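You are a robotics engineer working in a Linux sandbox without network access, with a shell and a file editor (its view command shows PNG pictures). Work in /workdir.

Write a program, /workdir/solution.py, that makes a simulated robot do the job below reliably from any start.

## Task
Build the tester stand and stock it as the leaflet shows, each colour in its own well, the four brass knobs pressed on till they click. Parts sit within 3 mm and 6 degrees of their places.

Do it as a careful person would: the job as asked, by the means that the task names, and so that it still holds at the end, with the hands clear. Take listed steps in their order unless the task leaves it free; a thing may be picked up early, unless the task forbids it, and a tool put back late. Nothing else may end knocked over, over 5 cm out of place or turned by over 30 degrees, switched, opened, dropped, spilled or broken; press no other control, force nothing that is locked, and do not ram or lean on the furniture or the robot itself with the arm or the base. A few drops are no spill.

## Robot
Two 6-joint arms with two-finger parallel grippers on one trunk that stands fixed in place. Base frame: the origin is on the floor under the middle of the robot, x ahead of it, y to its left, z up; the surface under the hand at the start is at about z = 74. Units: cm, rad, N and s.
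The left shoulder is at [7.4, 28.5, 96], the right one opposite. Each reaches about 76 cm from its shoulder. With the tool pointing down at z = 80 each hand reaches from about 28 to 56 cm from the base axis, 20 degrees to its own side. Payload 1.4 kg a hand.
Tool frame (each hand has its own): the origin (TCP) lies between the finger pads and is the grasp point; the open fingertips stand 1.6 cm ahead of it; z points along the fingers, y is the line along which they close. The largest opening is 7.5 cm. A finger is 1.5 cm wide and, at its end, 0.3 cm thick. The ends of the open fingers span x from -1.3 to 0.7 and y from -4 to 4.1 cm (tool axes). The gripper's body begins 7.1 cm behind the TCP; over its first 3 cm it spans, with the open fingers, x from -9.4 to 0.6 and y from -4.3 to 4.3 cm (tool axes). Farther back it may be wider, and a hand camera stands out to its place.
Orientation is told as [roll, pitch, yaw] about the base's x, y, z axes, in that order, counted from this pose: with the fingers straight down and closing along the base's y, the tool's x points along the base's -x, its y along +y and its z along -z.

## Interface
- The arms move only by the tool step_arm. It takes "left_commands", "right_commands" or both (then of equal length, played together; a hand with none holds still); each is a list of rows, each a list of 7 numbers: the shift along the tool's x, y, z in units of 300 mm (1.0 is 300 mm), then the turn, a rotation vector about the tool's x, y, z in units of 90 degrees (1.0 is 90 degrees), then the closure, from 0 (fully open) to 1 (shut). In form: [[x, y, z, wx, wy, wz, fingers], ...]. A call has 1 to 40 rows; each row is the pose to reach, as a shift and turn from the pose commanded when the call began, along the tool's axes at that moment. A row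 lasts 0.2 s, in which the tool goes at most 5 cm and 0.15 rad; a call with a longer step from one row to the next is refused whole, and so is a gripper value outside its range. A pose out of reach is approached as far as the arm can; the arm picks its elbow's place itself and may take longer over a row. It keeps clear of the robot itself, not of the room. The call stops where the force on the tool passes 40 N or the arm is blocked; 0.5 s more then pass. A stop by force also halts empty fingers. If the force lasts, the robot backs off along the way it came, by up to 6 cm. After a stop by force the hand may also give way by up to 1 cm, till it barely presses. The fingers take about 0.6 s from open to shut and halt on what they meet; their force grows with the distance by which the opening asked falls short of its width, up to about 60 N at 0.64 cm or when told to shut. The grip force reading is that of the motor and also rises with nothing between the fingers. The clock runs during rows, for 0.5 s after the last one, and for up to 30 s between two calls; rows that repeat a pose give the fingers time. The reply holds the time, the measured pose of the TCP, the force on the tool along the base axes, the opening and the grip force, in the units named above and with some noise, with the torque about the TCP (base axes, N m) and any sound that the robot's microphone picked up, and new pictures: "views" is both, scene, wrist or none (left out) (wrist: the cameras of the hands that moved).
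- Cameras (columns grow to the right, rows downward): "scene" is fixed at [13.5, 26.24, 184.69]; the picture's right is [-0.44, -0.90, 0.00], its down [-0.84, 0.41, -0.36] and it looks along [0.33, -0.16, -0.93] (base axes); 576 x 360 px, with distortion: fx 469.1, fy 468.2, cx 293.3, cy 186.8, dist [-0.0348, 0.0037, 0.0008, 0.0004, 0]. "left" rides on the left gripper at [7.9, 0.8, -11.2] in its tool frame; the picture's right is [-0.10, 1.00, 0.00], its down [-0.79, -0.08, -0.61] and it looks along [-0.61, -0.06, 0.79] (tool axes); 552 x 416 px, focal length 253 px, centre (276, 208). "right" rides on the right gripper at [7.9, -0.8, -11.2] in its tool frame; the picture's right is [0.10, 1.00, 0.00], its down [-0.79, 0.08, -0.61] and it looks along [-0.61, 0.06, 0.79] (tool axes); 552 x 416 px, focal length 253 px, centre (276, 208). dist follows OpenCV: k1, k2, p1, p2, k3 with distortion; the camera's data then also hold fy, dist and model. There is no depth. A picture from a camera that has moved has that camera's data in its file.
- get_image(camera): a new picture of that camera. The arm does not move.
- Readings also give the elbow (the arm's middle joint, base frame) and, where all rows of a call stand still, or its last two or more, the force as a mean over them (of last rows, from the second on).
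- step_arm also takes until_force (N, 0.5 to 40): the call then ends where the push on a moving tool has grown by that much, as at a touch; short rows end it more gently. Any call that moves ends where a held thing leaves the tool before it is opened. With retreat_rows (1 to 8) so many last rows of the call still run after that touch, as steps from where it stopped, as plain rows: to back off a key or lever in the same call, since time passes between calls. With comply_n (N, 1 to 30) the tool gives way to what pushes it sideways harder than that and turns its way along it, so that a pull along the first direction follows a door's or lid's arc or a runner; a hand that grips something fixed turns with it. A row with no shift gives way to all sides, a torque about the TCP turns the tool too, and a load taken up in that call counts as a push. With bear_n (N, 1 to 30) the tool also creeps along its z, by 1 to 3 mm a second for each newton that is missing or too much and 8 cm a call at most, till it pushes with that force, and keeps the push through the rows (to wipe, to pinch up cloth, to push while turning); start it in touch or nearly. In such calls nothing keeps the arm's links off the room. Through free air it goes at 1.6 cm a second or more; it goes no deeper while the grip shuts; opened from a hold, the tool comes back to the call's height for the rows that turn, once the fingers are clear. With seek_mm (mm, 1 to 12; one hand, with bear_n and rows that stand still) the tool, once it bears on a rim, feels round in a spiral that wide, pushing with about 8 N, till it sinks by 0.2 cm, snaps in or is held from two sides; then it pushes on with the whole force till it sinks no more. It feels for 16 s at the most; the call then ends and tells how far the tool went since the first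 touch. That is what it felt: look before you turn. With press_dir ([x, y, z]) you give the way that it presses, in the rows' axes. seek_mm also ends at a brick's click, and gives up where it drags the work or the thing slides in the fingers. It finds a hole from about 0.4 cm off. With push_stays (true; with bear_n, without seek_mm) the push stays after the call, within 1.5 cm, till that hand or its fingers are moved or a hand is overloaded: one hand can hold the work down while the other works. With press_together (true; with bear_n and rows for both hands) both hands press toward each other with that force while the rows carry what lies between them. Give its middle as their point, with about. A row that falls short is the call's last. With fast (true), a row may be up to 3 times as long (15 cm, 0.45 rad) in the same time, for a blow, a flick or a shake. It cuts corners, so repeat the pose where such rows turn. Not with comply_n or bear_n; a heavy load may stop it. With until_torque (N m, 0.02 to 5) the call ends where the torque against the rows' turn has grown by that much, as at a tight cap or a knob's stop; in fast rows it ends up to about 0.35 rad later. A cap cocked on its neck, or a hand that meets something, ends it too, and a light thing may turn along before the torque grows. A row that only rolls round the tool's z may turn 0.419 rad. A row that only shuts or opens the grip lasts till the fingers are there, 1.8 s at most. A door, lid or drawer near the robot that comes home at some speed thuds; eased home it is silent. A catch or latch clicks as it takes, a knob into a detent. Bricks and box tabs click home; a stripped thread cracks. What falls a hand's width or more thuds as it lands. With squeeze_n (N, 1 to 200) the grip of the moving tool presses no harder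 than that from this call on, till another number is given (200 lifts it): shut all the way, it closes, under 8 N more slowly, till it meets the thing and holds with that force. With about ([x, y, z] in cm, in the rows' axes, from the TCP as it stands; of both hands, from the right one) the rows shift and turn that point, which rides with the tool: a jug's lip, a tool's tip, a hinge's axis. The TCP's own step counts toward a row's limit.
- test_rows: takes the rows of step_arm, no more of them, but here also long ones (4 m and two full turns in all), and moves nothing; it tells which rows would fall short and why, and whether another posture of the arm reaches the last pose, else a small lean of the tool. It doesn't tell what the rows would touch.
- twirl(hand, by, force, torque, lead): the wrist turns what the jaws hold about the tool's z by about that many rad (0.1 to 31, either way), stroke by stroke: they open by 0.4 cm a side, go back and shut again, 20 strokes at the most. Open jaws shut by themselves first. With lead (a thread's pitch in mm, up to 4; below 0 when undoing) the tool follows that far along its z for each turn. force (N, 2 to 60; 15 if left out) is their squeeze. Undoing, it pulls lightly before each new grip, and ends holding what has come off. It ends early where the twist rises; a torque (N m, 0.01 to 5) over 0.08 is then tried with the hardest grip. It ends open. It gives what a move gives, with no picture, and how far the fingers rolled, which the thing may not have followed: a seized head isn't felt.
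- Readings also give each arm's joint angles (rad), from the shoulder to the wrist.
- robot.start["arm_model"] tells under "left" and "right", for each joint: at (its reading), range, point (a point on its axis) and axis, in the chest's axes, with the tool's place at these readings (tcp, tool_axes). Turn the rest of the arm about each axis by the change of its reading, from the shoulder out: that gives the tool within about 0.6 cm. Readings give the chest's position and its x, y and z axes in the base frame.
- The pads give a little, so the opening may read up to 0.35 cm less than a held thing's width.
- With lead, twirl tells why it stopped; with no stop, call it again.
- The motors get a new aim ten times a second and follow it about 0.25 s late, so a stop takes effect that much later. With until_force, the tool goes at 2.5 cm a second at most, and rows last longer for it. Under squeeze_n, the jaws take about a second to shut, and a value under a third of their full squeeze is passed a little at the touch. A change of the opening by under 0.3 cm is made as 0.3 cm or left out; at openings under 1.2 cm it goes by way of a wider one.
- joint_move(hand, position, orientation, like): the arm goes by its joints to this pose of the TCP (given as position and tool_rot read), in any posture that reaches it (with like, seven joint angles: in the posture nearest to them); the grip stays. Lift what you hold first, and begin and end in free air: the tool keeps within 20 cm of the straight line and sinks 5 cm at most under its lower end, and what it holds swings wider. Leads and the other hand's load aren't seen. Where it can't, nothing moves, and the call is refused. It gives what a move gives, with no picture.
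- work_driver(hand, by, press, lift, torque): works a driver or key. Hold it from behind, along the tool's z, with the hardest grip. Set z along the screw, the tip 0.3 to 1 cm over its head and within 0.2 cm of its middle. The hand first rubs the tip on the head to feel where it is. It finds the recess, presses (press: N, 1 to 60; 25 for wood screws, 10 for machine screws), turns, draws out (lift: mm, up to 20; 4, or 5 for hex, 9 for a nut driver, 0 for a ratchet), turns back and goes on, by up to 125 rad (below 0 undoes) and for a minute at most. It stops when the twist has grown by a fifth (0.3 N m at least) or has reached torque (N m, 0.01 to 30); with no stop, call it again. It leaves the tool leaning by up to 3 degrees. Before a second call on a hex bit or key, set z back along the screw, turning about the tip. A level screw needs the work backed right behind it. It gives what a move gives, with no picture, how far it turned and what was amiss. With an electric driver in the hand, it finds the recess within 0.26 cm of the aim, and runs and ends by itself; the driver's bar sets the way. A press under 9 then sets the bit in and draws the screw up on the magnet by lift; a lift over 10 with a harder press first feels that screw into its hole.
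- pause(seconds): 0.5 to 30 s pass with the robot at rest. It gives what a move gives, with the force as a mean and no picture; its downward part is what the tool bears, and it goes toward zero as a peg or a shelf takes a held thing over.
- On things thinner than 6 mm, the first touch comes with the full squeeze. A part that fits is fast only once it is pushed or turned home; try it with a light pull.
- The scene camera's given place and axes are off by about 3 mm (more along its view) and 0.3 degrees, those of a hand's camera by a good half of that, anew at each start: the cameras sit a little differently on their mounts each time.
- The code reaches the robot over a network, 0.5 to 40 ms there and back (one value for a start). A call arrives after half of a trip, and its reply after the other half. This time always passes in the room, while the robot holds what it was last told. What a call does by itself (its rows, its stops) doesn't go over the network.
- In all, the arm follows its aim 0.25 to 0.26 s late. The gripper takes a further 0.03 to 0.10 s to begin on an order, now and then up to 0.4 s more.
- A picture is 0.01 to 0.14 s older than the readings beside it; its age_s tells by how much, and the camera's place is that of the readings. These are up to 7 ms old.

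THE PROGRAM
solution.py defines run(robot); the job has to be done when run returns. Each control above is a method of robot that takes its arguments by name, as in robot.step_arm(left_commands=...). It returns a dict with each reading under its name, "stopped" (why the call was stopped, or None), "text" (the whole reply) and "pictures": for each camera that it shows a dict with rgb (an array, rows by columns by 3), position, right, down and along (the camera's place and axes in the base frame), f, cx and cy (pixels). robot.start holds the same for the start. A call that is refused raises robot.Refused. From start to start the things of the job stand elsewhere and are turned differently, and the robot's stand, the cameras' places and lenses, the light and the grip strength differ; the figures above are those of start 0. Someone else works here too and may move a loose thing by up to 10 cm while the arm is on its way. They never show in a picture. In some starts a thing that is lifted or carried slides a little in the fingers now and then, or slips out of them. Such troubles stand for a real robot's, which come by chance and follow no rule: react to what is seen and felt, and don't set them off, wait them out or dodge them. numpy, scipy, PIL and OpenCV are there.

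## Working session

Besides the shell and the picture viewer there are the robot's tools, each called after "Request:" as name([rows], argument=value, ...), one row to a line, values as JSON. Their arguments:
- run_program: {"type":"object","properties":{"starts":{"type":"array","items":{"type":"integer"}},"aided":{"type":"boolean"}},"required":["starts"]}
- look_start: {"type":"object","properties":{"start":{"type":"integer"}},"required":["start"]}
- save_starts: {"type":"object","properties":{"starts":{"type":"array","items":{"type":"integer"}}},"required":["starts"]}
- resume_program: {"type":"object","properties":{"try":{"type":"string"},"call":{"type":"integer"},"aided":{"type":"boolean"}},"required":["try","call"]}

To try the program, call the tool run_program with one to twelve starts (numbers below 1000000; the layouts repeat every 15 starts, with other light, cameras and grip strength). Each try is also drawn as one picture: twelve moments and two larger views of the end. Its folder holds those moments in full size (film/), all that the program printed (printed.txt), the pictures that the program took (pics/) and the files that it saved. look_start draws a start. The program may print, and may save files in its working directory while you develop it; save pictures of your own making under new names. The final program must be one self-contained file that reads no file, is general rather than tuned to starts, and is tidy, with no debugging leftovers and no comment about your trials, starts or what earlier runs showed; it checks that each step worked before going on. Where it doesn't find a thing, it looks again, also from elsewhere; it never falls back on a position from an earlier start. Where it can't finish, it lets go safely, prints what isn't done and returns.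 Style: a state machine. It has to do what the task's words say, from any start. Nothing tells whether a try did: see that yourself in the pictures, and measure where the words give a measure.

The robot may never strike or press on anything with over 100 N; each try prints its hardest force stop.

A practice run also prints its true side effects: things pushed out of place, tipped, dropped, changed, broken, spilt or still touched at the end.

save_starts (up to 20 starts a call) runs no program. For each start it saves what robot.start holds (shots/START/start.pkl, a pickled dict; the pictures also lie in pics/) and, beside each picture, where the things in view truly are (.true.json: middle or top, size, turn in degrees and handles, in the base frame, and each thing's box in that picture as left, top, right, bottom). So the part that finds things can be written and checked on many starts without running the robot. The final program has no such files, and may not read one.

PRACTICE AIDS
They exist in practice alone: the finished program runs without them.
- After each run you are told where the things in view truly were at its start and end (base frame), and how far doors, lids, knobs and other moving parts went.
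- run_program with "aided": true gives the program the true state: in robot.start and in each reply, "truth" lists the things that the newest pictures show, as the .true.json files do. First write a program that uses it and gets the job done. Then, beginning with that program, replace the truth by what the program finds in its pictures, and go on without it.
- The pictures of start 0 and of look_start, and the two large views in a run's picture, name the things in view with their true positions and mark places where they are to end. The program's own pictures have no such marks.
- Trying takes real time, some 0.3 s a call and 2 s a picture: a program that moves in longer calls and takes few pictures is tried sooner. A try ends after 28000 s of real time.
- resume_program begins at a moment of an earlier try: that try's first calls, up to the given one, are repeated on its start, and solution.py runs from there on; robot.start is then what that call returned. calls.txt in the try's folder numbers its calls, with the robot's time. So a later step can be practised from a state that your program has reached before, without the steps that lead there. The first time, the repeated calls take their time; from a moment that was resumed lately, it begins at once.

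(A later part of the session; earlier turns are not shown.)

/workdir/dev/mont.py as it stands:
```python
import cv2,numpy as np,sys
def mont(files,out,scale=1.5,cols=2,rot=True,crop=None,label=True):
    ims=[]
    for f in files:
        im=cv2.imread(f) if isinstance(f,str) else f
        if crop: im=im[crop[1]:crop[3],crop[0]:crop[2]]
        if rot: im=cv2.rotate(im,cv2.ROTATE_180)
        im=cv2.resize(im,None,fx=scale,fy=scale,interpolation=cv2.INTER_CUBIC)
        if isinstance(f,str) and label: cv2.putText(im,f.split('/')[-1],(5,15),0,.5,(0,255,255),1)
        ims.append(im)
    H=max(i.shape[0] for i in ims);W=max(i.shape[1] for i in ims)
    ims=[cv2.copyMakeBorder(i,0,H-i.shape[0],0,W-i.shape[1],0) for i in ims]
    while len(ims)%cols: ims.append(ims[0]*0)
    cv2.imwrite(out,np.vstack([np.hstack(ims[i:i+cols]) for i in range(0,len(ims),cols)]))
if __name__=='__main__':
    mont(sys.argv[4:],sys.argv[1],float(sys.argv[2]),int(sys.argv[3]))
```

Request:
run_program(starts=[123,124,125,126,127,128,129,130,131,132,133,134], aided=false)

```text
start 123: the program ran to its end; ended at 2432 s after 1164 calls; force stops 0; side effects: none; picture: runs/051_start123/film.png
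truly, at the start (base frame, cm): tester stand base middle [50.6, -7.6, 75.2], turned -92.0 degrees; stepped side panel middle [67.1, 17.4, 80.2], turned -80.0 degrees; stepped side panel middle [68.1, 12.0, 80.2], turned -80.0 degrees; plain shelf middle [34.5, 25.5, 74.7], turned -117.0 degrees; slotted shelf middle [50.6, 27.0, 74.7], turned -80.0 degrees; name board middle [63.9, 27.3, 80.6], turned -80.0 degrees; pink tester middle [48.7, -35.1, 78.1], turned 96.0 degrees; purple tester middle [34.3, -22.8, 78.1], turned -94.0 degrees; red tester middle [46.3, -42.0, 78.1], turned 165.0 degrees; green tester middle [28.6, -36.4, 78.1], turned -14.0 degrees; orange tester middle [45.6, -27.8, 78.1], turned 64.0 degrees; blue tester middle [42.9, -35.8, 78.1], turned -68.0 degrees; blotter holder middle [58.9, -32.3, 78.8], turned -88.0 degrees; blotter holder middle [59.0, -36.8, 78.8], turned -88.0 degrees; blotter holder middle [59.2, -41.3, 78.8], turned -88.0 degrees; blotter holder middle [59.3, -45.8, 78.8], turned -88.0 degrees
truly, at the end (base frame, cm): tester stand base middle [48.3, -7.5, 75.2], turned -84.0 degrees; stepped side panel middle [50.0, 5.3, 80.4], turned -84.0 degrees; stepped side panel middle [52.6, -19.6, 80.4], turned -84.0 degrees; plain shelf middle [48.3, -7.4, 80.1], turned -84.0 degrees; slotted shelf middle [53.9, -6.9, 84.5], turned -84.0 degrees; name board middle [55.8, -6.7, 90.3], turned -84.0 degrees; pink tester middle [47.6, -0.5, 84.0], turned 135.0 degrees; purple tester middle [48.3, -7.4, 84.0], turned -105.0 degrees; red tester middle [49.0, -14.3, 84.0], turned -153.0 degrees; green tester middle [52.4, 0.1, 88.4], turned 94.0 degrees; orange tester middle [53.2, -7.0, 88.4], turned 64.0 degrees; blue tester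 middle [53.9, -13.9, 88.4], turned -49.0 degrees; blotter holder middle [45.7, -14.7, 77.0], turned -25.0 degrees; blotter holder middle [42.3, -14.1, 79.4], turned -79.0 degrees; blotter holder middle [41.9, -10.1, 79.4], turned -87.0 degrees; blotter holder middle [41.5, -6.2, 79.4], turned -83.0 degrees
Giving up: can't find the blotter holder.
Not done: the blotter holder.

start 124: the program ran to its end; ended at 1589 s after 859 calls; force stops 0; side effects: none; picture: runs/051_start124/film.png
truly, at the start (base frame, cm): tester stand base middle [48.7, -2.8, 75.2], turned -83.0 degrees; stepped side panel middle [70.9, 24.3, 80.2], turned -71.0 degrees; stepped side panel middle [72.8, 19.1, 80.2], turned -71.0 degrees; plain shelf middle [39.9, 32.1, 74.7], turned -99.0 degrees; slotted shelf middle [51.3, 30.6, 74.7], turned -94.0 degrees; name board middle [66.1, 33.5, 80.6], turned -71.0 degrees; pink tester middle [34.8, -23.6, 78.1], turned 103.0 degrees; purple tester middle [39.9, -24.8, 78.1], turned -84.0 degrees; red tester middle [49.3, -32.7, 78.1], turned 173.0 degrees; green tester middle [31.2, -35.2, 78.1], turned -4.0 degrees; orange tester middle [51.5, -27.0, 78.1], turned 51.0 degrees; blue tester middle [37.8, -31.7, 78.1], turned -13.0 degrees; blotter holder middle [62.0, -27.1, 78.8], turned -86.0 degrees; blotter holder middle [62.3, -31.6, 78.8], turned -86.0 degrees; blotter holder middle [62.6, -36.1, 78.8], turned -86.0 degrees; blotter holder middle [62.9, -40.6, 78.8], turned -86.0 degrees
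truly, at the end (base frame, cm): tester stand base middle [45.6, -3.2, 75.2], turned -69.0 degrees; stepped side panel middle [44.0, 9.6, 80.4], turned -69.0 degrees; stepped side panel middle [52.9, -13.8, 80.4], turned -69.0 degrees; plain shelf middle [45.7, -3.1, 80.1], turned -69.0 degrees; slotted shelf middle [50.9, -1.1, 84.5], turned -69.0 degrees; name board middle [52.7, -0.4, 90.3], turned -69.0 degrees; pink tester middle [43.2, 3.3, 84.0], turned 137.0 degrees; purple tester middle [45.6, -3.1, 84.0], turned -73.0 degrees; red tester middle [48.2, -9.7, 84.0], turned -164.0 degrees; green tester middle [47.7, 5.2, 88.4], turned 110.0 degrees; orange tester middle [50.1, -1.4, 88.4], turned 71.0 degrees; blue tester middle [52.7, -7.9, 88.4], turned 32.0 degrees; blotter holder middle [43.0, -14.9, 79.4], turned -70.0 degrees; blotter holder middle [41.6, -11.1, 79.4], turned -68.0 degrees; blotter holder middle [40.2, -7.4, 79.4], turned -69.0 degrees; blotter holder middle [38.7, -3.7, 79.4], turned -68.0 degrees
The stand is built and stocked.

start 125: the program ran to its end; ended at 1432 s after 733 calls; force stops 0; side effects: none; picture: runs/051_start125/film.png
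truly, at the start (base frame, cm): tester stand base middle [52.6, -3.5, 75.2], turned -86.0 degrees; stepped side panel middle [68.7, 24.1, 80.2], turned -67.0 degrees; stepped side panel middle [70.9, 19.0, 80.2], turned -67.0 degrees; plain shelf middle [31.6, 19.2, 74.7], turned -93.0 degrees; slotted shelf middle [49.1, 28.6, 74.7], turned -89.0 degrees; name board middle [63.3, 32.9, 80.6], turned -67.0 degrees; pink tester middle [46.8, -30.1, 78.1], turned 127.0 degrees; purple tester middle [31.4, -20.6, 78.1], turned -100.0 degrees; red tester middle [47.6, -38.5, 78.1], turned 154.0 degrees; green tester middle [37.2, -24.4, 78.1], turned 22.0 degrees; orange tester middle [46.7, -24.3, 78.1], turned 66.0 degrees; blue tester middle [31.9, -31.6, 78.1], turned -19.0 degrees; blotter holder middle [62.6, -25.7, 78.8], turned -110.0 degrees; blotter holder middle [61.0, -29.9, 78.8], turned -110.0 degrees; blotter holder middle [59.5, -34.1, 78.8], turned -110.0 degrees; blotter holder middle [58.0, -38.3, 78.8], turned -110.0 degrees
truly, at the end (base frame, cm): tester stand base middle [50.2, -4.3, 75.2], turned -78.0 degrees; stepped side panel middle [50.4, 8.5, 80.4], turned -78.0 degrees; stepped side panel middle [55.8, -15.9, 80.4], turned -78.0 degrees; plain shelf middle [50.2, -4.3, 80.1], turned -78.0 degrees; slotted shelf middle [55.7, -3.1, 84.5], turned -78.0 degrees; name board middle [57.6, -2.6, 90.3], turned -78.0 degrees; pink tester middle [48.7, 2.5, 84.0], turned 166.0 degrees; purple tester middle [50.2, -4.4, 84.0], turned -74.0 degrees; red tester middle [51.7, -11.2, 84.0], turned -170.0 degrees; green tester middle [53.6, 3.6, 88.4], turned 72.0 degrees; orange tester middle [55.0, -3.3, 88.4], turned 74.0 degrees; blue tester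 middle [56.5, -10.1, 88.4], turned 82.0 degrees; blotter holder middle [45.9, -15.5, 79.4], turned -76.0 degrees; blotter holder middle [45.0, -11.6, 79.4], turned -77.0 degrees; blotter holder middle [44.1, -7.7, 79.4], turned -75.0 degrees; blotter holder middle [43.3, -3.8, 79.4], turned -78.0 degrees
The stand is built and stocked.

start 126: the program ran to its end; ended at 1503 s after 767 calls; force stops 1, the hardest at 40 N; side effects: none; picture: runs/051_start126/film.png
truly, at the start (base frame, cm): tester stand base middle [45.4, -2.8, 75.2], turned -91.0 degrees; stepped side panel middle [64.0, 20.0, 80.2], turned -91.0 degrees; stepped side panel middle [63.9, 14.5, 80.2], turned -91.0 degrees; plain shelf middle [35.9, 31.2, 74.7], turned -100.0 degrees; slotted shelf middle [51.8, 34.0, 74.7], turned -87.0 degrees; name board middle [62.6, 30.3, 80.6], turned -91.0 degrees; pink tester middle [47.0, -29.7, 78.1], turned 108.0 degrees; purple tester middle [33.3, -22.3, 78.1], turned -101.0 degrees; red tester middle [45.7, -38.5, 78.1], turned 172.0 degrees; green tester middle [33.6, -38.2, 78.1], turned -11.0 degrees; orange tester middle [40.7, -24.4, 78.1], turned 84.0 degrees; blue tester middle [40.0, -30.4, 78.1], turned -36.0 degrees; blotter holder middle [58.2, -26.8, 78.8], turned -79.0 degrees; blotter holder middle [59.0, -31.3, 78.8], turned -79.0 degrees; blotter holder middle [59.9, -35.7, 78.8], turned -79.0 degrees; blotter holder middle [60.8, -40.1, 78.8], turned -79.0 degrees
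truly, at the end (base frame, cm): tester stand base middle [45.4, -2.8, 75.2], turned -91.0 degrees; stepped side panel middle [48.6, 9.7, 80.4], turned -91.0 degrees; stepped side panel middle [48.2, -15.3, 80.4], turned -91.0 degrees; plain shelf middle [45.5, -2.8, 80.1], turned -91.0 degrees; slotted shelf middle [51.1, -2.8, 84.5], turned -91.0 degrees; name board middle [53.0, -2.9, 90.3], turned -91.0 degrees; pink tester middle [45.6, 4.2, 84.0], turned 132.0 degrees; purple tester middle [45.4, -2.8, 84.0], turned -107.0 degrees; red tester middle [45.3, -9.8, 84.0], turned -171.0 degrees; green tester middle [50.4, 4.2, 88.4], turned 91.0 degrees; orange tester middle [50.4, -2.9, 88.4], turned 88.0 degrees; blue tester middle [50.2, -9.9, 88.4], turned -34.0 degrees; blotter holder middle [38.6, -12.7, 79.4], turned -91.0 degrees; blotter holder middle [38.7, -8.6, 79.4], turned -90.0 degrees; blotter holder middle [38.8, -4.6, 79.4], turned -93.0 degrees; blotter holder middle [38.8, -0.6, 79.4], turned -90.0 degrees
The stand is built and stocked.

start 127: the program ran to its end; ended at 1433 s after 739 calls; force stops 0; side effects: none; picture: runs/051_start127/film.png
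truly, at the start (base frame, cm): tester stand base middle [46.2, 0.6, 75.2], turned -95.0 degrees; stepped side panel middle [68.5, 28.6, 80.2], turned -93.0 degrees; stepped side panel middle [68.2, 23.1, 80.2], turned -93.0 degrees; plain shelf middle [36.3, 38.0, 74.7], turned -113.0 degrees; slotted shelf middle [54.2, 37.6, 74.7], turned -100.0 degrees; name board middle [67.5, 39.0, 80.6], turned -93.0 degrees; pink tester middle [47.4, -25.8, 78.1], turned 106.0 degrees; purple tester middle [34.4, -20.6, 78.1], turned -75.0 degrees; red tester middle [47.8, -31.9, 78.1], turned 162.0 degrees; green tester middle [29.2, -29.1, 78.1], turned 6.0 degrees; orange tester middle [43.6, -19.4, 78.1], turned 89.0 degrees; blue tester middle [41.7, -30.2, 78.1], turned -40.0 degrees; blotter holder middle [58.5, -20.5, 78.8], turned -81.0 degrees; blotter holder middle [59.2, -24.9, 78.8], turned -81.0 degrees; blotter holder middle [59.9, -29.4, 78.8], turned -81.0 degrees; blotter holder middle [60.6, -33.8, 78.8], turned -81.0 degrees
truly, at the end (base frame, cm): tester stand base middle [43.6, 2.2, 75.2], turned -92.0 degrees; stepped side panel middle [47.1, 14.6, 80.4], turned -92.0 degrees; stepped side panel middle [46.1, -10.4, 80.4], turned -92.0 degrees; plain shelf middle [43.6, 2.2, 80.1], turned -92.0 degrees; slotted shelf middle [49.2, 1.9, 84.5], turned -92.0 degrees; name board middle [51.1, 1.9, 90.3], turned -92.0 degrees; pink tester middle [43.9, 9.1, 84.0], turned 141.0 degrees; purple tester middle [43.6, 2.1, 84.0], turned -32.0 degrees; red tester middle [43.3, -4.8, 84.0], turned 176.0 degrees; green tester middle [48.8, 8.9, 88.4], turned 56.0 degrees; orange tester middle [48.5, 1.9, 88.4], turned 70.0 degrees; blue tester middle [48.2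, -5.1, 88.4], turned -35.0 degrees; blotter holder middle [36.5, -7.5, 79.4], turned -92.0 degrees; blotter holder middle [36.7, -3.5, 79.4], turned -93.0 degrees; blotter holder middle [36.9, 0.4, 79.4], turned -91.0 degrees; blotter holder middle [37.1, 4.4, 79.4], turned -94.0 degrees
The stand is built and stocked.

start 128: the program ran to its end; ended at 1391 s after 714 calls; force stops 0; side effects: none; picture: runs/051_start128/film.png
truly, at the start (base frame, cm): tester stand base middle [47.0, -8.1, 75.2], turned -87.0 degrees; stepped side panel middle [65.0, 20.3, 80.2], turned -77.0 degrees; stepped side panel middle [66.3, 14.9, 80.2], turned -77.0 degrees; plain shelf middle [34.5, 26.2, 74.7], turned -99.0 degrees; slotted shelf middle [48.3, 27.9, 74.7], turned -91.0 degrees; name board middle [61.3, 30.0, 80.6], turned -77.0 degrees; pink tester middle [48.9, -35.4, 78.1], turned 99.0 degrees; purple tester middle [32.1, -23.4, 78.1], turned -58.0 degrees; red tester middle [48.7, -41.5, 78.1], turned -162.0 degrees; green tester middle [28.0, -32.1, 78.1], turned 39.0 degrees; orange tester middle [41.7, -28.1, 78.1], turned 82.0 degrees; blue tester middle [39.5, -35.4, 78.1], turned -34.0 degrees; blotter holder middle [62.3, -29.3, 78.8], turned -85.0 degrees; blotter holder middle [62.6, -33.8, 78.8], turned -85.0 degrees; blotter holder middle [63.0, -38.2, 78.8], turned -85.0 degrees; blotter holder middle [63.4, -42.7, 78.8], turned -85.0 degrees
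truly, at the end (base frame, cm): tester stand base middle [47.0, -8.1, 75.2], turned -87.0 degrees; stepped side panel middle [49.3, 4.5, 80.4], turned -87.0 degrees; stepped side panel middle [50.7, -20.4, 80.4], turned -87.0 degrees; plain shelf middle [47.1, -8.1, 80.1], turned -87.0 degrees; slotted shelf middle [52.7, -7.8, 84.5], turned -87.0 degrees; name board middle [54.6, -7.8, 90.3], turned -87.0 degrees; pink tester middle [46.7, -1.1, 84.0], turned 130.0 degrees; purple tester middle [47.0, -8.1, 84.0], turned -126.0 degrees; red tester middle [47.4, -15.1, 84.0], turned -130.0 degrees; green tester middle [51.6, -1.0, 88.4], turned 90.0 degrees; orange tester middle [52.0, -7.9, 88.4], turned 81.0 degrees; blue tester middle [52.4, -14.9, 88.4], turned -28.0 degrees; blotter holder middle [41.0, -18.5, 79.4], turned -88.0 degrees; blotter holder middle [40.7, -14.5, 79.4], turned -86.0 degrees; blotter holder middle [40.5, -10.5, 79.4], turned -87.0 degrees; blotter holder middle [40.3, -6.5, 79.4], turned -86.0 degrees
The stand is built and stocked.

start 129: the program ran to its end; ended at 1275 s after 650 calls; force stops 0; side effects: none; picture: runs/051_start129/film.png
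truly, at the start (base frame, cm): tester stand base middle [45.5, -4.2, 75.2], turned -93.0 degrees; stepped side panel middle [65.5, 22.8, 80.2], turned -89.0 degrees; stepped side panel middle [65.7, 17.3, 80.2], turned -89.0 degrees; plain shelf middle [34.5, 32.1, 74.7], turned -110.0 degrees; slotted shelf middle [51.6, 28.2, 74.7], turned -80.0 degrees; name board middle [63.8, 33.1, 80.6], turned -89.0 degrees; pink tester middle [46.8, -30.0, 78.1], turned 112.0 degrees; purple tester middle [35.2, -24.7, 78.1], turned -90.0 degrees; red tester middle [47.8, -37.7, 78.1], turned 161.0 degrees; green tester middle [40.7, -36.6, 78.1], turned 7.0 degrees; orange tester middle [47.6, -23.9, 78.1], turned 50.0 degrees; blue tester middle [29.3, -19.4, 78.1], turned -74.0 degrees; blotter holder middle [61.6, -28.5, 78.8], turned -102.0 degrees; blotter holder middle [60.6, -32.9, 78.8], turned -102.0 degrees; blotter holder middle [59.7, -37.4, 78.8], turned -102.0 degrees; blotter holder middle [58.8, -41.8, 78.8], turned -102.0 degrees
truly, at the end (base frame, cm): tester stand base middle [45.5, -4.2, 75.2], turned -93.0 degrees; stepped side panel middle [49.3, 8.1, 80.4], turned -93.0 degrees; stepped side panel middle [47.8, -16.8, 80.4], turned -93.0 degrees; plain shelf middle [45.6, -4.2, 80.1], turned -93.0 degrees; slotted shelf middle [51.2, -4.5, 84.5], turned -93.0 degrees; name board middle [53.1, -4.5, 90.3], turned -93.0 degrees; pink tester middle [46.0, 2.8, 84.0], turned 137.0 degrees; purple tester middle [45.5, -4.2, 84.0], turned -96.0 degrees; red tester middle [45.2, -11.1, 84.0], turned -177.0 degrees; green tester middle [50.9, 2.6, 88.4], turned 59.0 degrees; orange tester middle [50.5, -4.4, 88.4], turned 45.0 degrees; blue tester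 middle [50.0, -11.4, 88.4], turned -17.0 degrees; blotter holder middle [38.3, -13.8, 79.4], turned -93.0 degrees; blotter holder middle [38.6, -9.8, 79.4], turned -93.0 degrees; blotter holder middle [38.8, -5.8, 79.4], turned -92.0 degrees; blotter holder middle [39.0, -1.8, 79.4], turned -96.0 degrees
The stand is built and stocked.

start 130: the program ran to its end; ended at 1495 s after 758 calls; force stops 0; side effects: none; picture: runs/051_start130/film.png
truly, at the start (base frame, cm): tester stand base middle [47.6, -3.8, 75.2], turned -96.0 degrees; stepped side panel middle [72.5, 19.9, 80.2], turned -88.0 degrees; stepped side panel middle [72.6, 14.4, 80.2], turned -88.0 degrees; plain shelf middle [37.0, 30.0, 74.7], turned -72.0 degrees; slotted shelf middle [55.8, 31.8, 74.7], turned -98.0 degrees; name board middle [70.6, 30.1, 80.6], turned -88.0 degrees; pink tester middle [47.8, -31.6, 78.1], turned 116.0 degrees; purple tester middle [31.0, -20.9, 78.1], turned -73.0 degrees; red tester middle [34.0, -38.6, 78.1], turned 168.0 degrees; green tester middle [31.6, -32.3, 78.1], turned -2.0 degrees; orange tester middle [43.8, -23.8, 78.1], turned 37.0 degrees; blue tester middle [41.0, -33.9, 78.1], turned -35.0 degrees; blotter holder middle [59.6, -24.1, 78.8], turned -84.0 degrees; blotter holder middle [60.1, -28.6, 78.8], turned -84.0 degrees; blotter holder middle [60.6, -33.1, 78.8], turned -84.0 degrees; blotter holder middle [61.1, -37.5, 78.8], turned -84.0 degrees
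truly, at the end (base frame, cm): tester stand base middle [43.5, -3.2, 75.2], turned -76.0 degrees; stepped side panel middle [43.3, 9.6, 80.4], turned -76.0 degrees; stepped side panel middle [49.6, -14.6, 80.4], turned -76.0 degrees; plain shelf middle [43.6, -3.2, 80.1], turned -76.0 degrees; slotted shelf middle [49.1, -1.8, 84.5], turned -75.0 degrees; name board middle [50.9, -1.4, 90.3], turned -75.0 degrees; pink tester middle [41.7, 3.5, 84.0], turned 134.0 degrees; purple tester middle [43.5, -3.2, 84.0], turned -34.0 degrees; red tester middle [45.2, -10.0, 84.0], turned -112.0 degrees; green tester middle [46.6, 4.8, 88.4], turned 99.0 degrees; orange tester middle [48.4, -2.1, 88.4], turned 43.0 degrees; blue tester middle [50.2, -8.8, 88.4], turned -1.0 degrees; blotter holder middle [39.6, -14.6, 79.4], turned -75.0 degrees; blotter holder middle [38.6, -10.7, 79.4], turned -75.0 degrees; blotter holder middle [37.6, -6.8, 79.4], turned -76.0 degrees; blotter holder middle [36.6, -3.0, 79.4], turned -76.0 degrees
The stand is built and stocked.

start 131: the program ran to its end; ended at 1416 s after 734 calls; force stops 0; side effects: none; picture: runs/051_start131/film.png
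truly, at the start (base frame, cm): tester stand base middle [51.4, -8.1, 75.2], turned -94.0 degrees; stepped side panel middle [66.8, 18.0, 80.2], turned -87.0 degrees; stepped side panel middle [67.1, 12.5, 80.2], turned -87.0 degrees; plain shelf middle [31.0, 23.4, 74.7], turned -107.0 degrees; slotted shelf middle [49.6, 26.6, 74.7], turned -87.0 degrees; name board middle [64.7, 28.2, 80.6], turned -87.0 degrees; pink tester middle [46.4, -35.6, 78.1], turned 120.0 degrees; purple tester middle [36.9, -30.2, 78.1], turned -89.0 degrees; red tester middle [50.3, -46.6, 78.1], turned 180.0 degrees; green tester middle [30.0, -31.1, 78.1], turned 16.0 degrees; orange tester middle [48.6, -29.1, 78.1], turned 81.0 degrees; blue tester middle [27.3, -23.1, 78.1], turned -3.0 degrees; blotter holder middle [62.9, -33.3, 78.8], turned -97.0 degrees; blotter holder middle [62.4, -37.8, 78.8], turned -97.0 degrees; blotter holder middle [61.8, -42.2, 78.8], turned -97.0 degrees; blotter holder middle [61.3, -46.7, 78.8], turned -97.0 degrees
truly, at the end (base frame, cm): tester stand base middle [48.2, -7.1, 75.2], turned -80.0 degrees; stepped side panel middle [49.0, 5.7, 80.4], turned -80.0 degrees; stepped side panel middle [53.3, -18.9, 80.4], turned -80.0 degrees; plain shelf middle [48.3, -7.1, 80.1], turned -80.0 degrees; slotted shelf middle [53.8, -6.2, 84.5], turned -80.0 degrees; name board middle [55.7, -5.8, 90.3], turned -80.0 degrees; pink tester middle [47.0, -0.2, 84.0], turned 136.0 degrees; purple tester middle [48.2, -7.1, 84.0], turned -83.0 degrees; red tester middle [49.4, -14.0, 84.0], turned -142.0 degrees; green tester middle [51.9, 0.6, 88.4], turned 99.0 degrees; orange tester middle [53.1, -6.3, 88.4], turned 89.0 degrees; blue tester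 middle [54.3, -13.2, 88.4], turned -95.0 degrees; blotter holder middle [43.5, -18.1, 79.4], turned -81.0 degrees; blotter holder middle [42.8, -14.2, 79.4], turned -80.0 degrees; blotter holder middle [42.0, -10.2, 79.4], turned -80.0 degrees; blotter holder middle [41.3, -6.3, 79.4], turned -79.0 degrees
The stand is built and stocked.

start 132: the program ran to its end; ended at 3323 s after 1853 calls; force stops 0; side effects: none; picture: runs/051_start132/film.png
truly, at the start (base frame, cm): tester stand base middle [45.1, -3.2, 75.2], turned -100.0 degrees; stepped side panel middle [69.5, 22.2, 80.2], turned -86.0 degrees; stepped side panel middle [69.8, 16.7, 80.2], turned -86.0 degrees; plain shelf middle [35.6, 29.8, 74.7], turned -116.0 degrees; slotted shelf middle [50.3, 31.7, 74.7], turned -86.0 degrees; name board middle [67.4, 32.4, 80.6], turned -86.0 degrees; pink tester middle [46.5, -31.8, 78.1], turned 97.0 degrees; purple tester middle [33.7, -23.7, 78.1], turned -104.0 degrees; red tester middle [48.6, -36.6, 78.1], turned -179.0 degrees; green tester middle [30.3, -29.6, 78.1], turned 33.0 degrees; orange tester middle [42.4, -23.7, 78.1], turned 60.0 degrees; blue tester middle [40.7, -29.6, 78.1], turned -33.0 degrees; blotter holder middle [61.8, -26.8, 78.8], turned -104.0 degrees; blotter holder middle [60.7, -31.2, 78.8], turned -104.0 degrees; blotter holder middle [59.6, -35.6, 78.8], turned -104.0 degrees; blotter holder middle [58.5, -39.9, 78.8], turned -104.0 degrees
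truly, at the end (base frame, cm): tester stand base middle [42.8, -3.4, 75.2], turned -92.0 degrees; stepped side panel middle [46.2, 9.0, 80.4], turned -92.0 degrees; stepped side panel middle [45.5, -16.0, 80.4], turned -92.0 degrees; plain shelf middle [42.9, -3.5, 80.1], turned -92.0 degrees; slotted shelf middle [48.6, -3.6, 84.5], turned -92.0 degrees; name board middle [50.5, -3.7, 90.3], turned -92.0 degrees; pink tester middle [42.8, -22.7, 78.1], turned 112.0 degrees; purple tester middle [57.4, -13.9, 78.1], turned -60.0 degrees; red tester middle [36.1, -22.7, 78.1], turned -154.0 degrees; green tester middle [48.1, 3.4, 88.4], turned 72.0 degrees; orange tester middle [47.8, -3.6, 88.4], turned 59.0 degrees; blue tester middle [47.7, -10.6, 88.4], turned -31.0 degrees; blotter holder middle [35.9, -13.1, 79.4], turned -92.0 degrees; blotter holder middle [36.0, -9.1, 79.4], turned -91.0 degrees; blotter holder middle [36.2, -5.1, 79.4], turned -91.0 degrees; blotter holder middle [36.3, -1.1, 79.4], turned -88.0 degrees
Giving up: can't get a good hold of the pink tester.
Giving up: can't get a good hold of the purple tester.
Giving up: can't get a good hold of the red tester.
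Not done: the pink tester, the purple tester, the red tester.

start 133: the program ran to its end; ended at 1341 s after 680 calls; force stops 0; side effects: none; picture: runs/051_start133/film.png
truly, at the start (base frame, cm): tester stand base middle [48.3, -9.6, 75.2], turned -92.0 degrees; stepped side panel middle [66.3, 19.4, 80.2], turned -69.0 degrees; stepped side panel middle [68.3, 14.3, 80.2], turned -69.0 degrees; plain shelf middle [37.5, 26.0, 74.7], turned -103.0 degrees; slotted shelf middle [49.1, 24.5, 74.7], turned -90.0 degrees; name board middle [61.2, 28.5, 80.6], turned -69.0 degrees; pink tester middle [49.0, -35.7, 78.1], turned 89.0 degrees; purple tester middle [30.2, -28.3, 78.1], turned -87.0 degrees; red tester middle [46.4, -40.9, 78.1], turned 169.0 degrees; green tester middle [32.6, -33.5, 78.1], turned -27.0 degrees; orange tester middle [50.0, -29.7, 78.1], turned 72.0 degrees; blue tester middle [40.6, -37.3, 78.1], turned -60.0 degrees; blotter holder middle [62.6, -31.8, 78.8], turned -99.0 degrees; blotter holder middle [62.0, -36.3, 78.8], turned -99.0 degrees; blotter holder middle [61.3, -40.7, 78.8], turned -99.0 degrees; blotter holder middle [60.6, -45.2, 78.8], turned -99.0 degrees
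truly, at the end (base frame, cm): tester stand base middle [44.9, -10.1, 75.2], turned -78.0 degrees; stepped side panel middle [45.3, 2.8, 80.4], turned -78.0 degrees; stepped side panel middle [50.4, -21.7, 80.4], turned -78.0 degrees; plain shelf middle [44.9, -10.0, 80.1], turned -78.0 degrees; slotted shelf middle [50.4, -8.9, 84.5], turned -78.0 degrees; name board middle [52.3, -8.6, 90.3], turned -78.0 degrees; pink tester middle [43.5, -3.2, 84.0], turned 108.0 degrees; purple tester middle [44.9, -10.0, 84.0], turned 7.0 degrees; red tester middle [46.3, -16.8, 84.0], turned -154.0 degrees; green tester middle [48.2, -2.2, 88.4], turned 50.0 degrees; orange tester middle [49.7, -9.0, 88.4], turned 88.0 degrees; blue tester middle [51.1, -15.9, 88.4], turned -29.0 degrees; blotter holder middle [40.5, -21.2, 79.4], turned -78.0 degrees; blotter holder middle [39.7, -17.3, 79.4], turned -78.0 degrees; blotter holder middle [38.8, -13.4, 79.4], turned -78.0 degrees; blotter holder middle [38.0, -9.5, 79.4], turned -78.0 degrees
The stand is built and stocked.

start 134: the program ran to its end; ended at 2252 s after 1063 calls; force stops 0; side effects: none; picture: runs/051_start134/film.png
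truly, at the start (base frame, cm): tester stand base middle [51.9, 1.6, 75.2], turned -78.0 degrees; stepped side panel middle [67.3, 30.7, 80.2], turned -68.0 degrees; stepped side panel middle [69.4, 25.6, 80.2], turned -68.0 degrees; plain shelf middle [31.7, 29.2, 74.7], turned -83.0 degrees; slotted shelf middle [48.7, 37.1, 74.7], turned -91.0 degrees; name board middle [62.0, 39.7, 80.6], turned -68.0 degrees; pink tester middle [46.0, -25.5, 78.1], turned 111.0 degrees; purple tester middle [32.5, -20.4, 78.1], turned -86.0 degrees; red tester middle [46.5, -33.5, 78.1], turned 156.0 degrees; green tester middle [30.9, -29.2, 78.1], turned 28.0 degrees; orange tester middle [46.0, -19.5, 78.1], turned 57.0 degrees; blue tester middle [38.9, -19.4, 78.1], turned -72.0 degrees; blotter holder middle [57.0, -22.2, 78.8], turned -82.0 degrees; blotter holder middle [57.6, -26.6, 78.8], turned -82.0 degrees; blotter holder middle [58.2, -31.1, 78.8], turned -82.0 degrees; blotter holder middle [58.8, -35.5, 78.8], turned -82.0 degrees
truly, at the end (base frame, cm): tester stand base middle [51.9, 1.6, 75.2], turned -78.0 degrees; stepped side panel middle [52.3, 14.5, 80.4], turned -78.0 degrees; stepped side panel middle [57.4, -10.0, 80.4], turned -78.0 degrees; plain shelf middle [52.0, 1.7, 80.1], turned -78.0 degrees; slotted shelf middle [57.5, 2.8, 84.5], turned -78.0 degrees; name board middle [59.4, 3.1, 90.3], turned -78.0 degrees; pink tester middle [50.7, -6.9, 77.9], turned 175.0 degrees; purple tester middle [51.9, 1.7, 84.0], turned -55.0 degrees; red tester middle [53.4, -5.2, 84.0], turned -175.0 degrees; green tester middle [55.4, 9.4, 88.4], turned 101.0 degrees; orange tester middle [56.8, 2.6, 88.4], turned 58.0 degrees; blue tester middle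 [58.3, -4.2, 88.4], turned -110.0 degrees; blotter holder middle [47.5, -9.5, 79.4], turned -77.0 degrees; blotter holder middle [46.6, -5.6, 79.4], turned -77.0 degrees; blotter holder middle [45.9, -1.7, 79.4], turned -79.0 degrees; blotter holder middle [45.0, 2.2, 79.4], turned -81.0 degrees
Giving up: can't find the pink tester.
Not done: the pink tester.
```

```bash
cd /workdir; cat tmp/pp.py; for s in 123 132 134; do echo $s; ls runs/051_start$s/pics/*.png | wc -l; done; ls runs/051_start132/pics/*.png | sed 's/.*\///; s/.png//' | tr '\n' ' ' | cut -c1-3000; cat runs/051_start132/pics/100_*.json | head -50
```

```text
import sys,glob,cv2
sys.path.insert(0,'/workdir/dev')
from mont import mont
run=sys.argv[3]; out=[]
for a in sys.argv[4:]:
    f=f"/workdir/runs/{run}/pics/{a[:-1].zfill(3)}_{'left' if a[-1]=='l' else 'right'}.png"
    im=cv2.rotate(cv2.imread(f),cv2.ROTATE_180); cv2.putText(im,a,(5,25),0,.9,(0,255,255),2); out.append(im)
mont(out,'/workdir/tmp/m.png',float(sys.argv[1]),int(sys.argv[2]),rot=False)
123
490
132
601
134
454
000_left 000_right 000_scene 006_left 006_right 010_left 010_right 013_left 016_left 019_left 023_right 026_right 028_right 033_right 036_left 041_left 045_left 052_left 052_right 057_left 057_right 066_left 066_right 071_left 071_right 074_left 080_left 083_left 088_left 088_right 094_left 094_right 1012_left 1012_right 1016_left 1016_right 1018_right 101_left 101_right 1022_right 1025_right 1029_left 1029_right 1032_left 1032_right 1050_left 1050_right 1053_left 1053_right 1056_left 1056_right 1059_left 1059_right 106_left 106_right 1071_left 1071_right 1074_left 1074_right 1077_left 1077_right 1081_left 1081_right 1098_left 1098_right 1101_left 1101_right 1105_left 1105_right 110_right 1111_left 1111_right 1133_left 1133_right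 1136_left 1136_right 1139_left 1139_right 1142_left 1142_right 1146_left 1146_right 1150_left 1150_right 1152_right 1155_right 1158_right 1163_left 1163_right 1168_left 1168_right 116_right 1170_left 1170_right 1187_left 1187_right 1190_left 1190_right 1193_left 1193_right 1197_left 1197_right 119_right 1214_left 1214_right 1217_left 1217_right 1220_left 1220_right 1223_left 1223_right 1241_left 1241_right 1244_left 1244_right 1246_left 1246_right 1253_left 1253_right 1257_left 1257_right 1279_left 1279_right 127_left 1283_left 1283_right 1285_right 1291_right 1295_right 1299_left 1299_right 1303_left 1303_right 1325_left 1325_right 1328_left 1328_right 132_left 1331_left 1331_right 1336_left 1336_right 134_left 1353_left 1353_right 1357_left 1357_right 1360_left 1360_right 1364_left 1364_right 137_right 1386_left 1386_right 1389_left 1389_right 1391_left 1391_right 1395_left 1395_right 139_right 1400_left 1400_right 1404_left 1404_right 1406_right 1410_right 1413_right 1416_left 1416_right 141_left 1420_left 1420_right 1443_left 1443_right 1446_left 1446_right 1449_left 1449_right 1452_left 1452_right 145_left 145_right 1474_left 1474_right 1477_left 1477_right 1480_left 1480_right 1484_left 1484_right 148_left 148_right 1501_left 1501_right 1504_left 1504_right 1507_left 1507_right 1510_left 1510_right 151_right 1528_left 1528_right 1531_left 1531_right 1534_left 1534_right 1537_left 1537_right 1541_left 1541_right 1545_left 1545_right 1547_right 1550_right 1553_right 1557_left 1557_right 1560_left 1560_right 1577_left 1577_right 157_right 1580_left 1580_right 1583_left 1583_right 1586_left 1586_right 1592_left 1592_right 1610_left 1610_right 1613_left 1613_right 1616_left 1616_right 1619_left 1619_right 161_right 1623_left 1623_right 1640_left 1640_right 1643_left 1643_right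 1646_left 1646_right 1649_left 1649_right 164_left 164_right 1659_left 1659_right 1663_left 1663_right 1665_right 1668_right 1671_right 1675_left 1675_right 1679_left 1679_right 1702_left 1702_right 1705_left 1705_right 1708_left 1708_right 1712_left 1712_right 1724_left 1724_right 1727_left 1727_right 172_left 172_right 1730_left 1730_right 1733_left 1733_right 1736_left 1736_right 1753_left 1753_right 1756_left 1756_right 1759_left 1759_right 17cat: 'runs/051_start132/pics/100_*.json': No such file or directory
```

View /workdir/runs/051_start132/film.png

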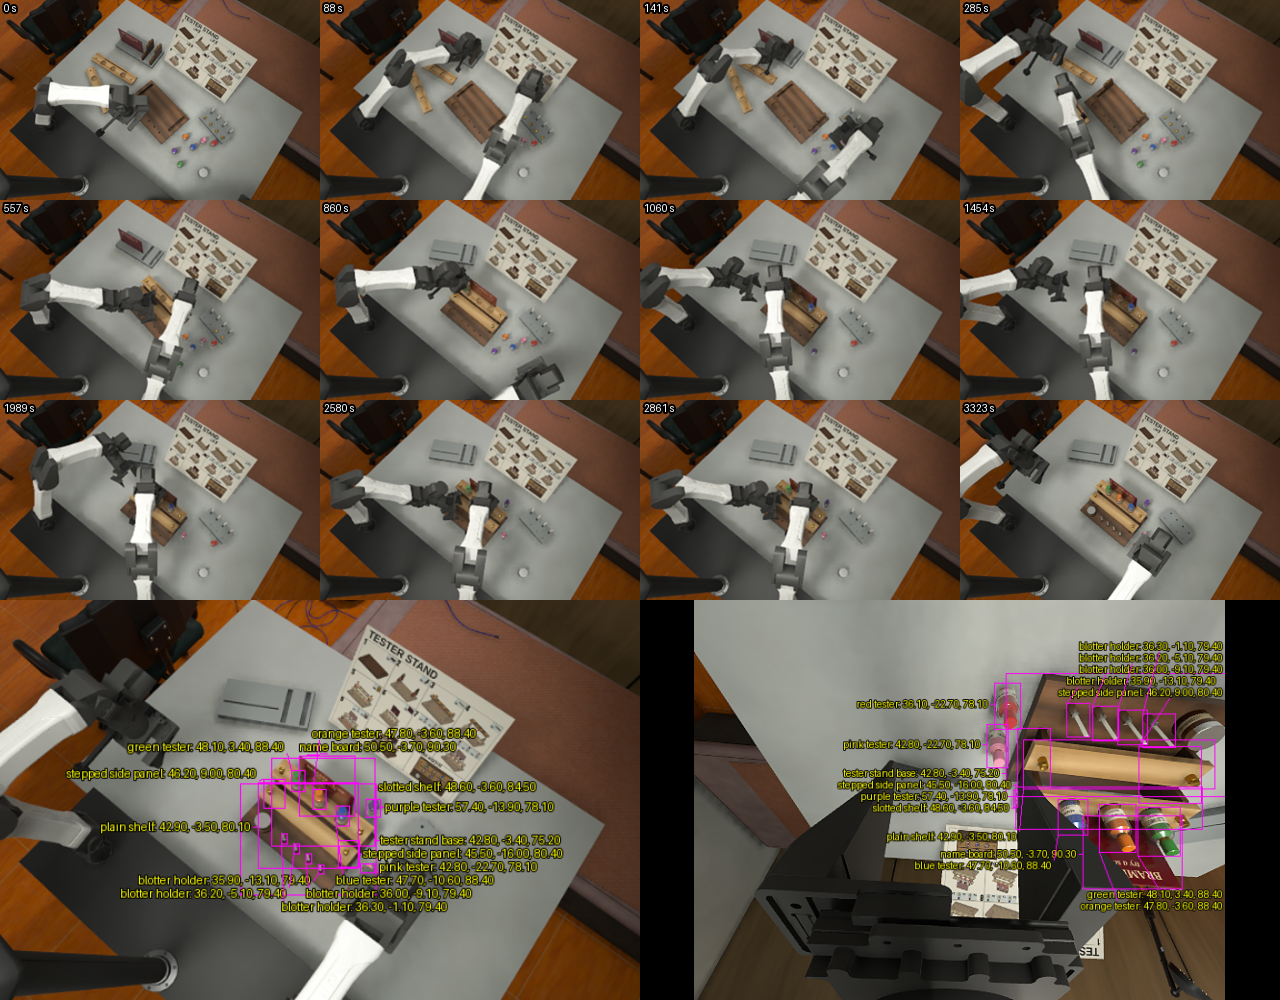

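```bash
cd /workdir && ls runs/051_start132/pics/*.png | sed 's/.*\///; s/.png//; s/_left/l/; s/_right/r/' | sort -n | awk '$1+0>100 && $1+0<260' | tr '\n' ' '; python3 tmp/pp.py 0.72 4 051_start132 110r 116r 119r 127l 132l 134l 137r 139r 141l 145r 148r 151r 157r 161r 164r 164l
```

```text
101l 101r 106l 106r 110r 116r 119r 127l 132l 134l 137r 139r 141l 145l 145r 148l 148r 151r 157r 161r 164l 164r 172l 172r 180l 180r 185l 185r 189l 194l 197l 201l 201r 211l 211r 219l 219r 223l 223r 227r 231r 234r 238l 238r 244l 244r 251l 251r 
```

View /workdir/tmp/m.png

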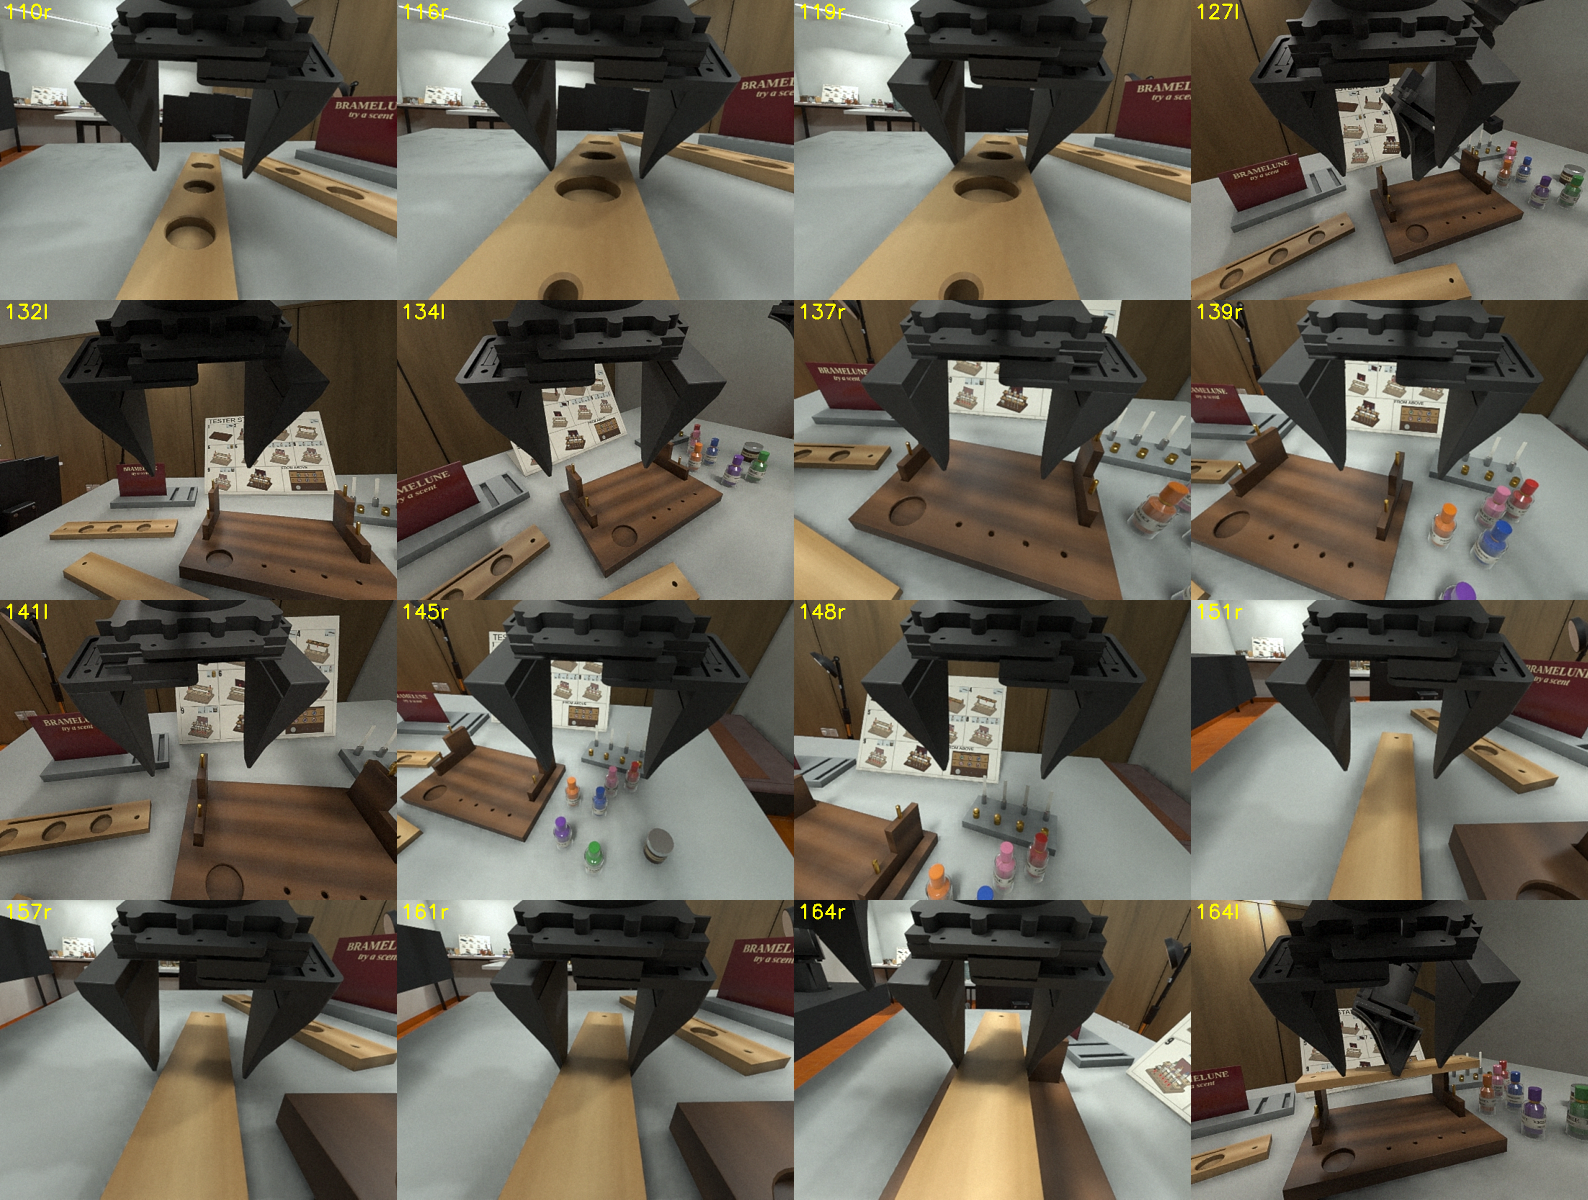

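```bash
cd /workdir && L(){ ls runs/051_start$1/pics/*.png | sed 's/.*\///; s/.png//; s/_left/l/; s/_right/r/' | sort -n | awk -v a=$2 -v b=$3 '$1+0>a && $1+0<b' | tr '\n' ' '; echo; }; L 123 480 800; L 134 380 620; grep -n joint_move runs/051_start123/calls.txt | tr '\n' ';'; echo; grep -n joint_move runs/051_start134/calls.txt | tr '\n' ';'; echo; grep -n joint_move runs/051_start132/calls.txt | tr '\n' ';'; echo; grep -n joint_move runs/051_start126/calls.txt | tr '\n' ';'; for s in 124 125 127 128 129 130 131 133; do echo; echo -n "$s: "; grep joint_move runs/051_start$s/calls.txt | cut -d' ' -f1 | tr '\n' ' '; done; sed -n 117,128p runs/051_start132/calls.txt
```

```text
484r 487r 490l 490r 496l 496r 501l 501r 506l 506r 511l 511r 513r 516r 519r 522l 522r 528l 528r 534l 534r 539l 539r 541r 544r 547r 551l 551r 557l 557r 571l 571r 575l 575r 577r 580r 583r 586l 586r 589l 589r 595l 595r 599l 599r 601r 604r 607r 610l 610r 614l 614r 617l 617r 624l 624r 628l 628r 631r 634r 637r 640l 640r 653r 657r 659r 661r 664l 664r 667l 667r 670l 670r 673l 673r 676l 676r 678r 680r 683r 685r 688l 688r 691l 691r 694l 694r 697l 697r 700l 700r 702r 704r 706r 708r 712l 712r 715l 715r 718l 718r 721l 721r 724l 724r 726r 728r 730r 732r 735l 735r 739l 739r 742l 742r 745l 745r 748l 748r 750r 752r 754r 756r 759l 759r 762l 762r 765l 765r 769l 769r 772l 772r 774r 776r 778r 780r 783l 783r 786l 786r 789l 789r 792l 792r 795l 795r 798r 
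387l 387r 395l 395r 397l 402l 414l 416l 422l 425l 429l 429r 437l 437r 444l 444r 448l 448r 451l 457l 460l 464l 464r 470l 470r 476l 476r 480l 480r 482r 485r 489r 493l 493r 497l 497r 500l 500r 506l 506r 510l 510r 512r 516r 519r 522l 522r 531l 531r 537l 537r 541l 541r 544r 548r 551r 559r 561r 564l 566l 568l 572l 572r 575l 575r 578l 578r 581l 581r 584l 584r 586r 588r 591l 593l 595l 598l 598r 601l 601r 604l 604r 607l 607r 610l 610r 613r 615r 617l 619l 
1:1 0.8 s joint_move;3:3 5.2 s joint_move;
1:1 0.8 s joint_move;3:3 5.2 s joint_move;502:502 964.1 s joint_move;507:507 973.2 s joint_move;
1:1 0.8 s joint_move;3:3 5.4 s joint_move;98:98 214.2 s joint_move;101:101 220.3 s joint_move;
1:1 0.8 s joint_move;3:3 5.4 s joint_move;721:721 1398.3 s joint_move;723:723 1404.6 s joint_move;
124: 1 3 
125: 1 3 
127: 1 3 428 431 
128: 1 3 
129: 1 3 
130: 1 3 
131: 1 3 
133: 1 3 117 262.6 s step_arm
118 263.3 s step_arm
119 269.8 s step_arm
120 270.5 s step_arm
121 272.8 s step_arm
122 274.8 s step_arm
123 276.7 s step_arm
124 278.6 s step_arm
125 280.6 s step_arm
126 281.3 s step_arm
127 283.4 s step_arm
128 284.9 s step_arm
```

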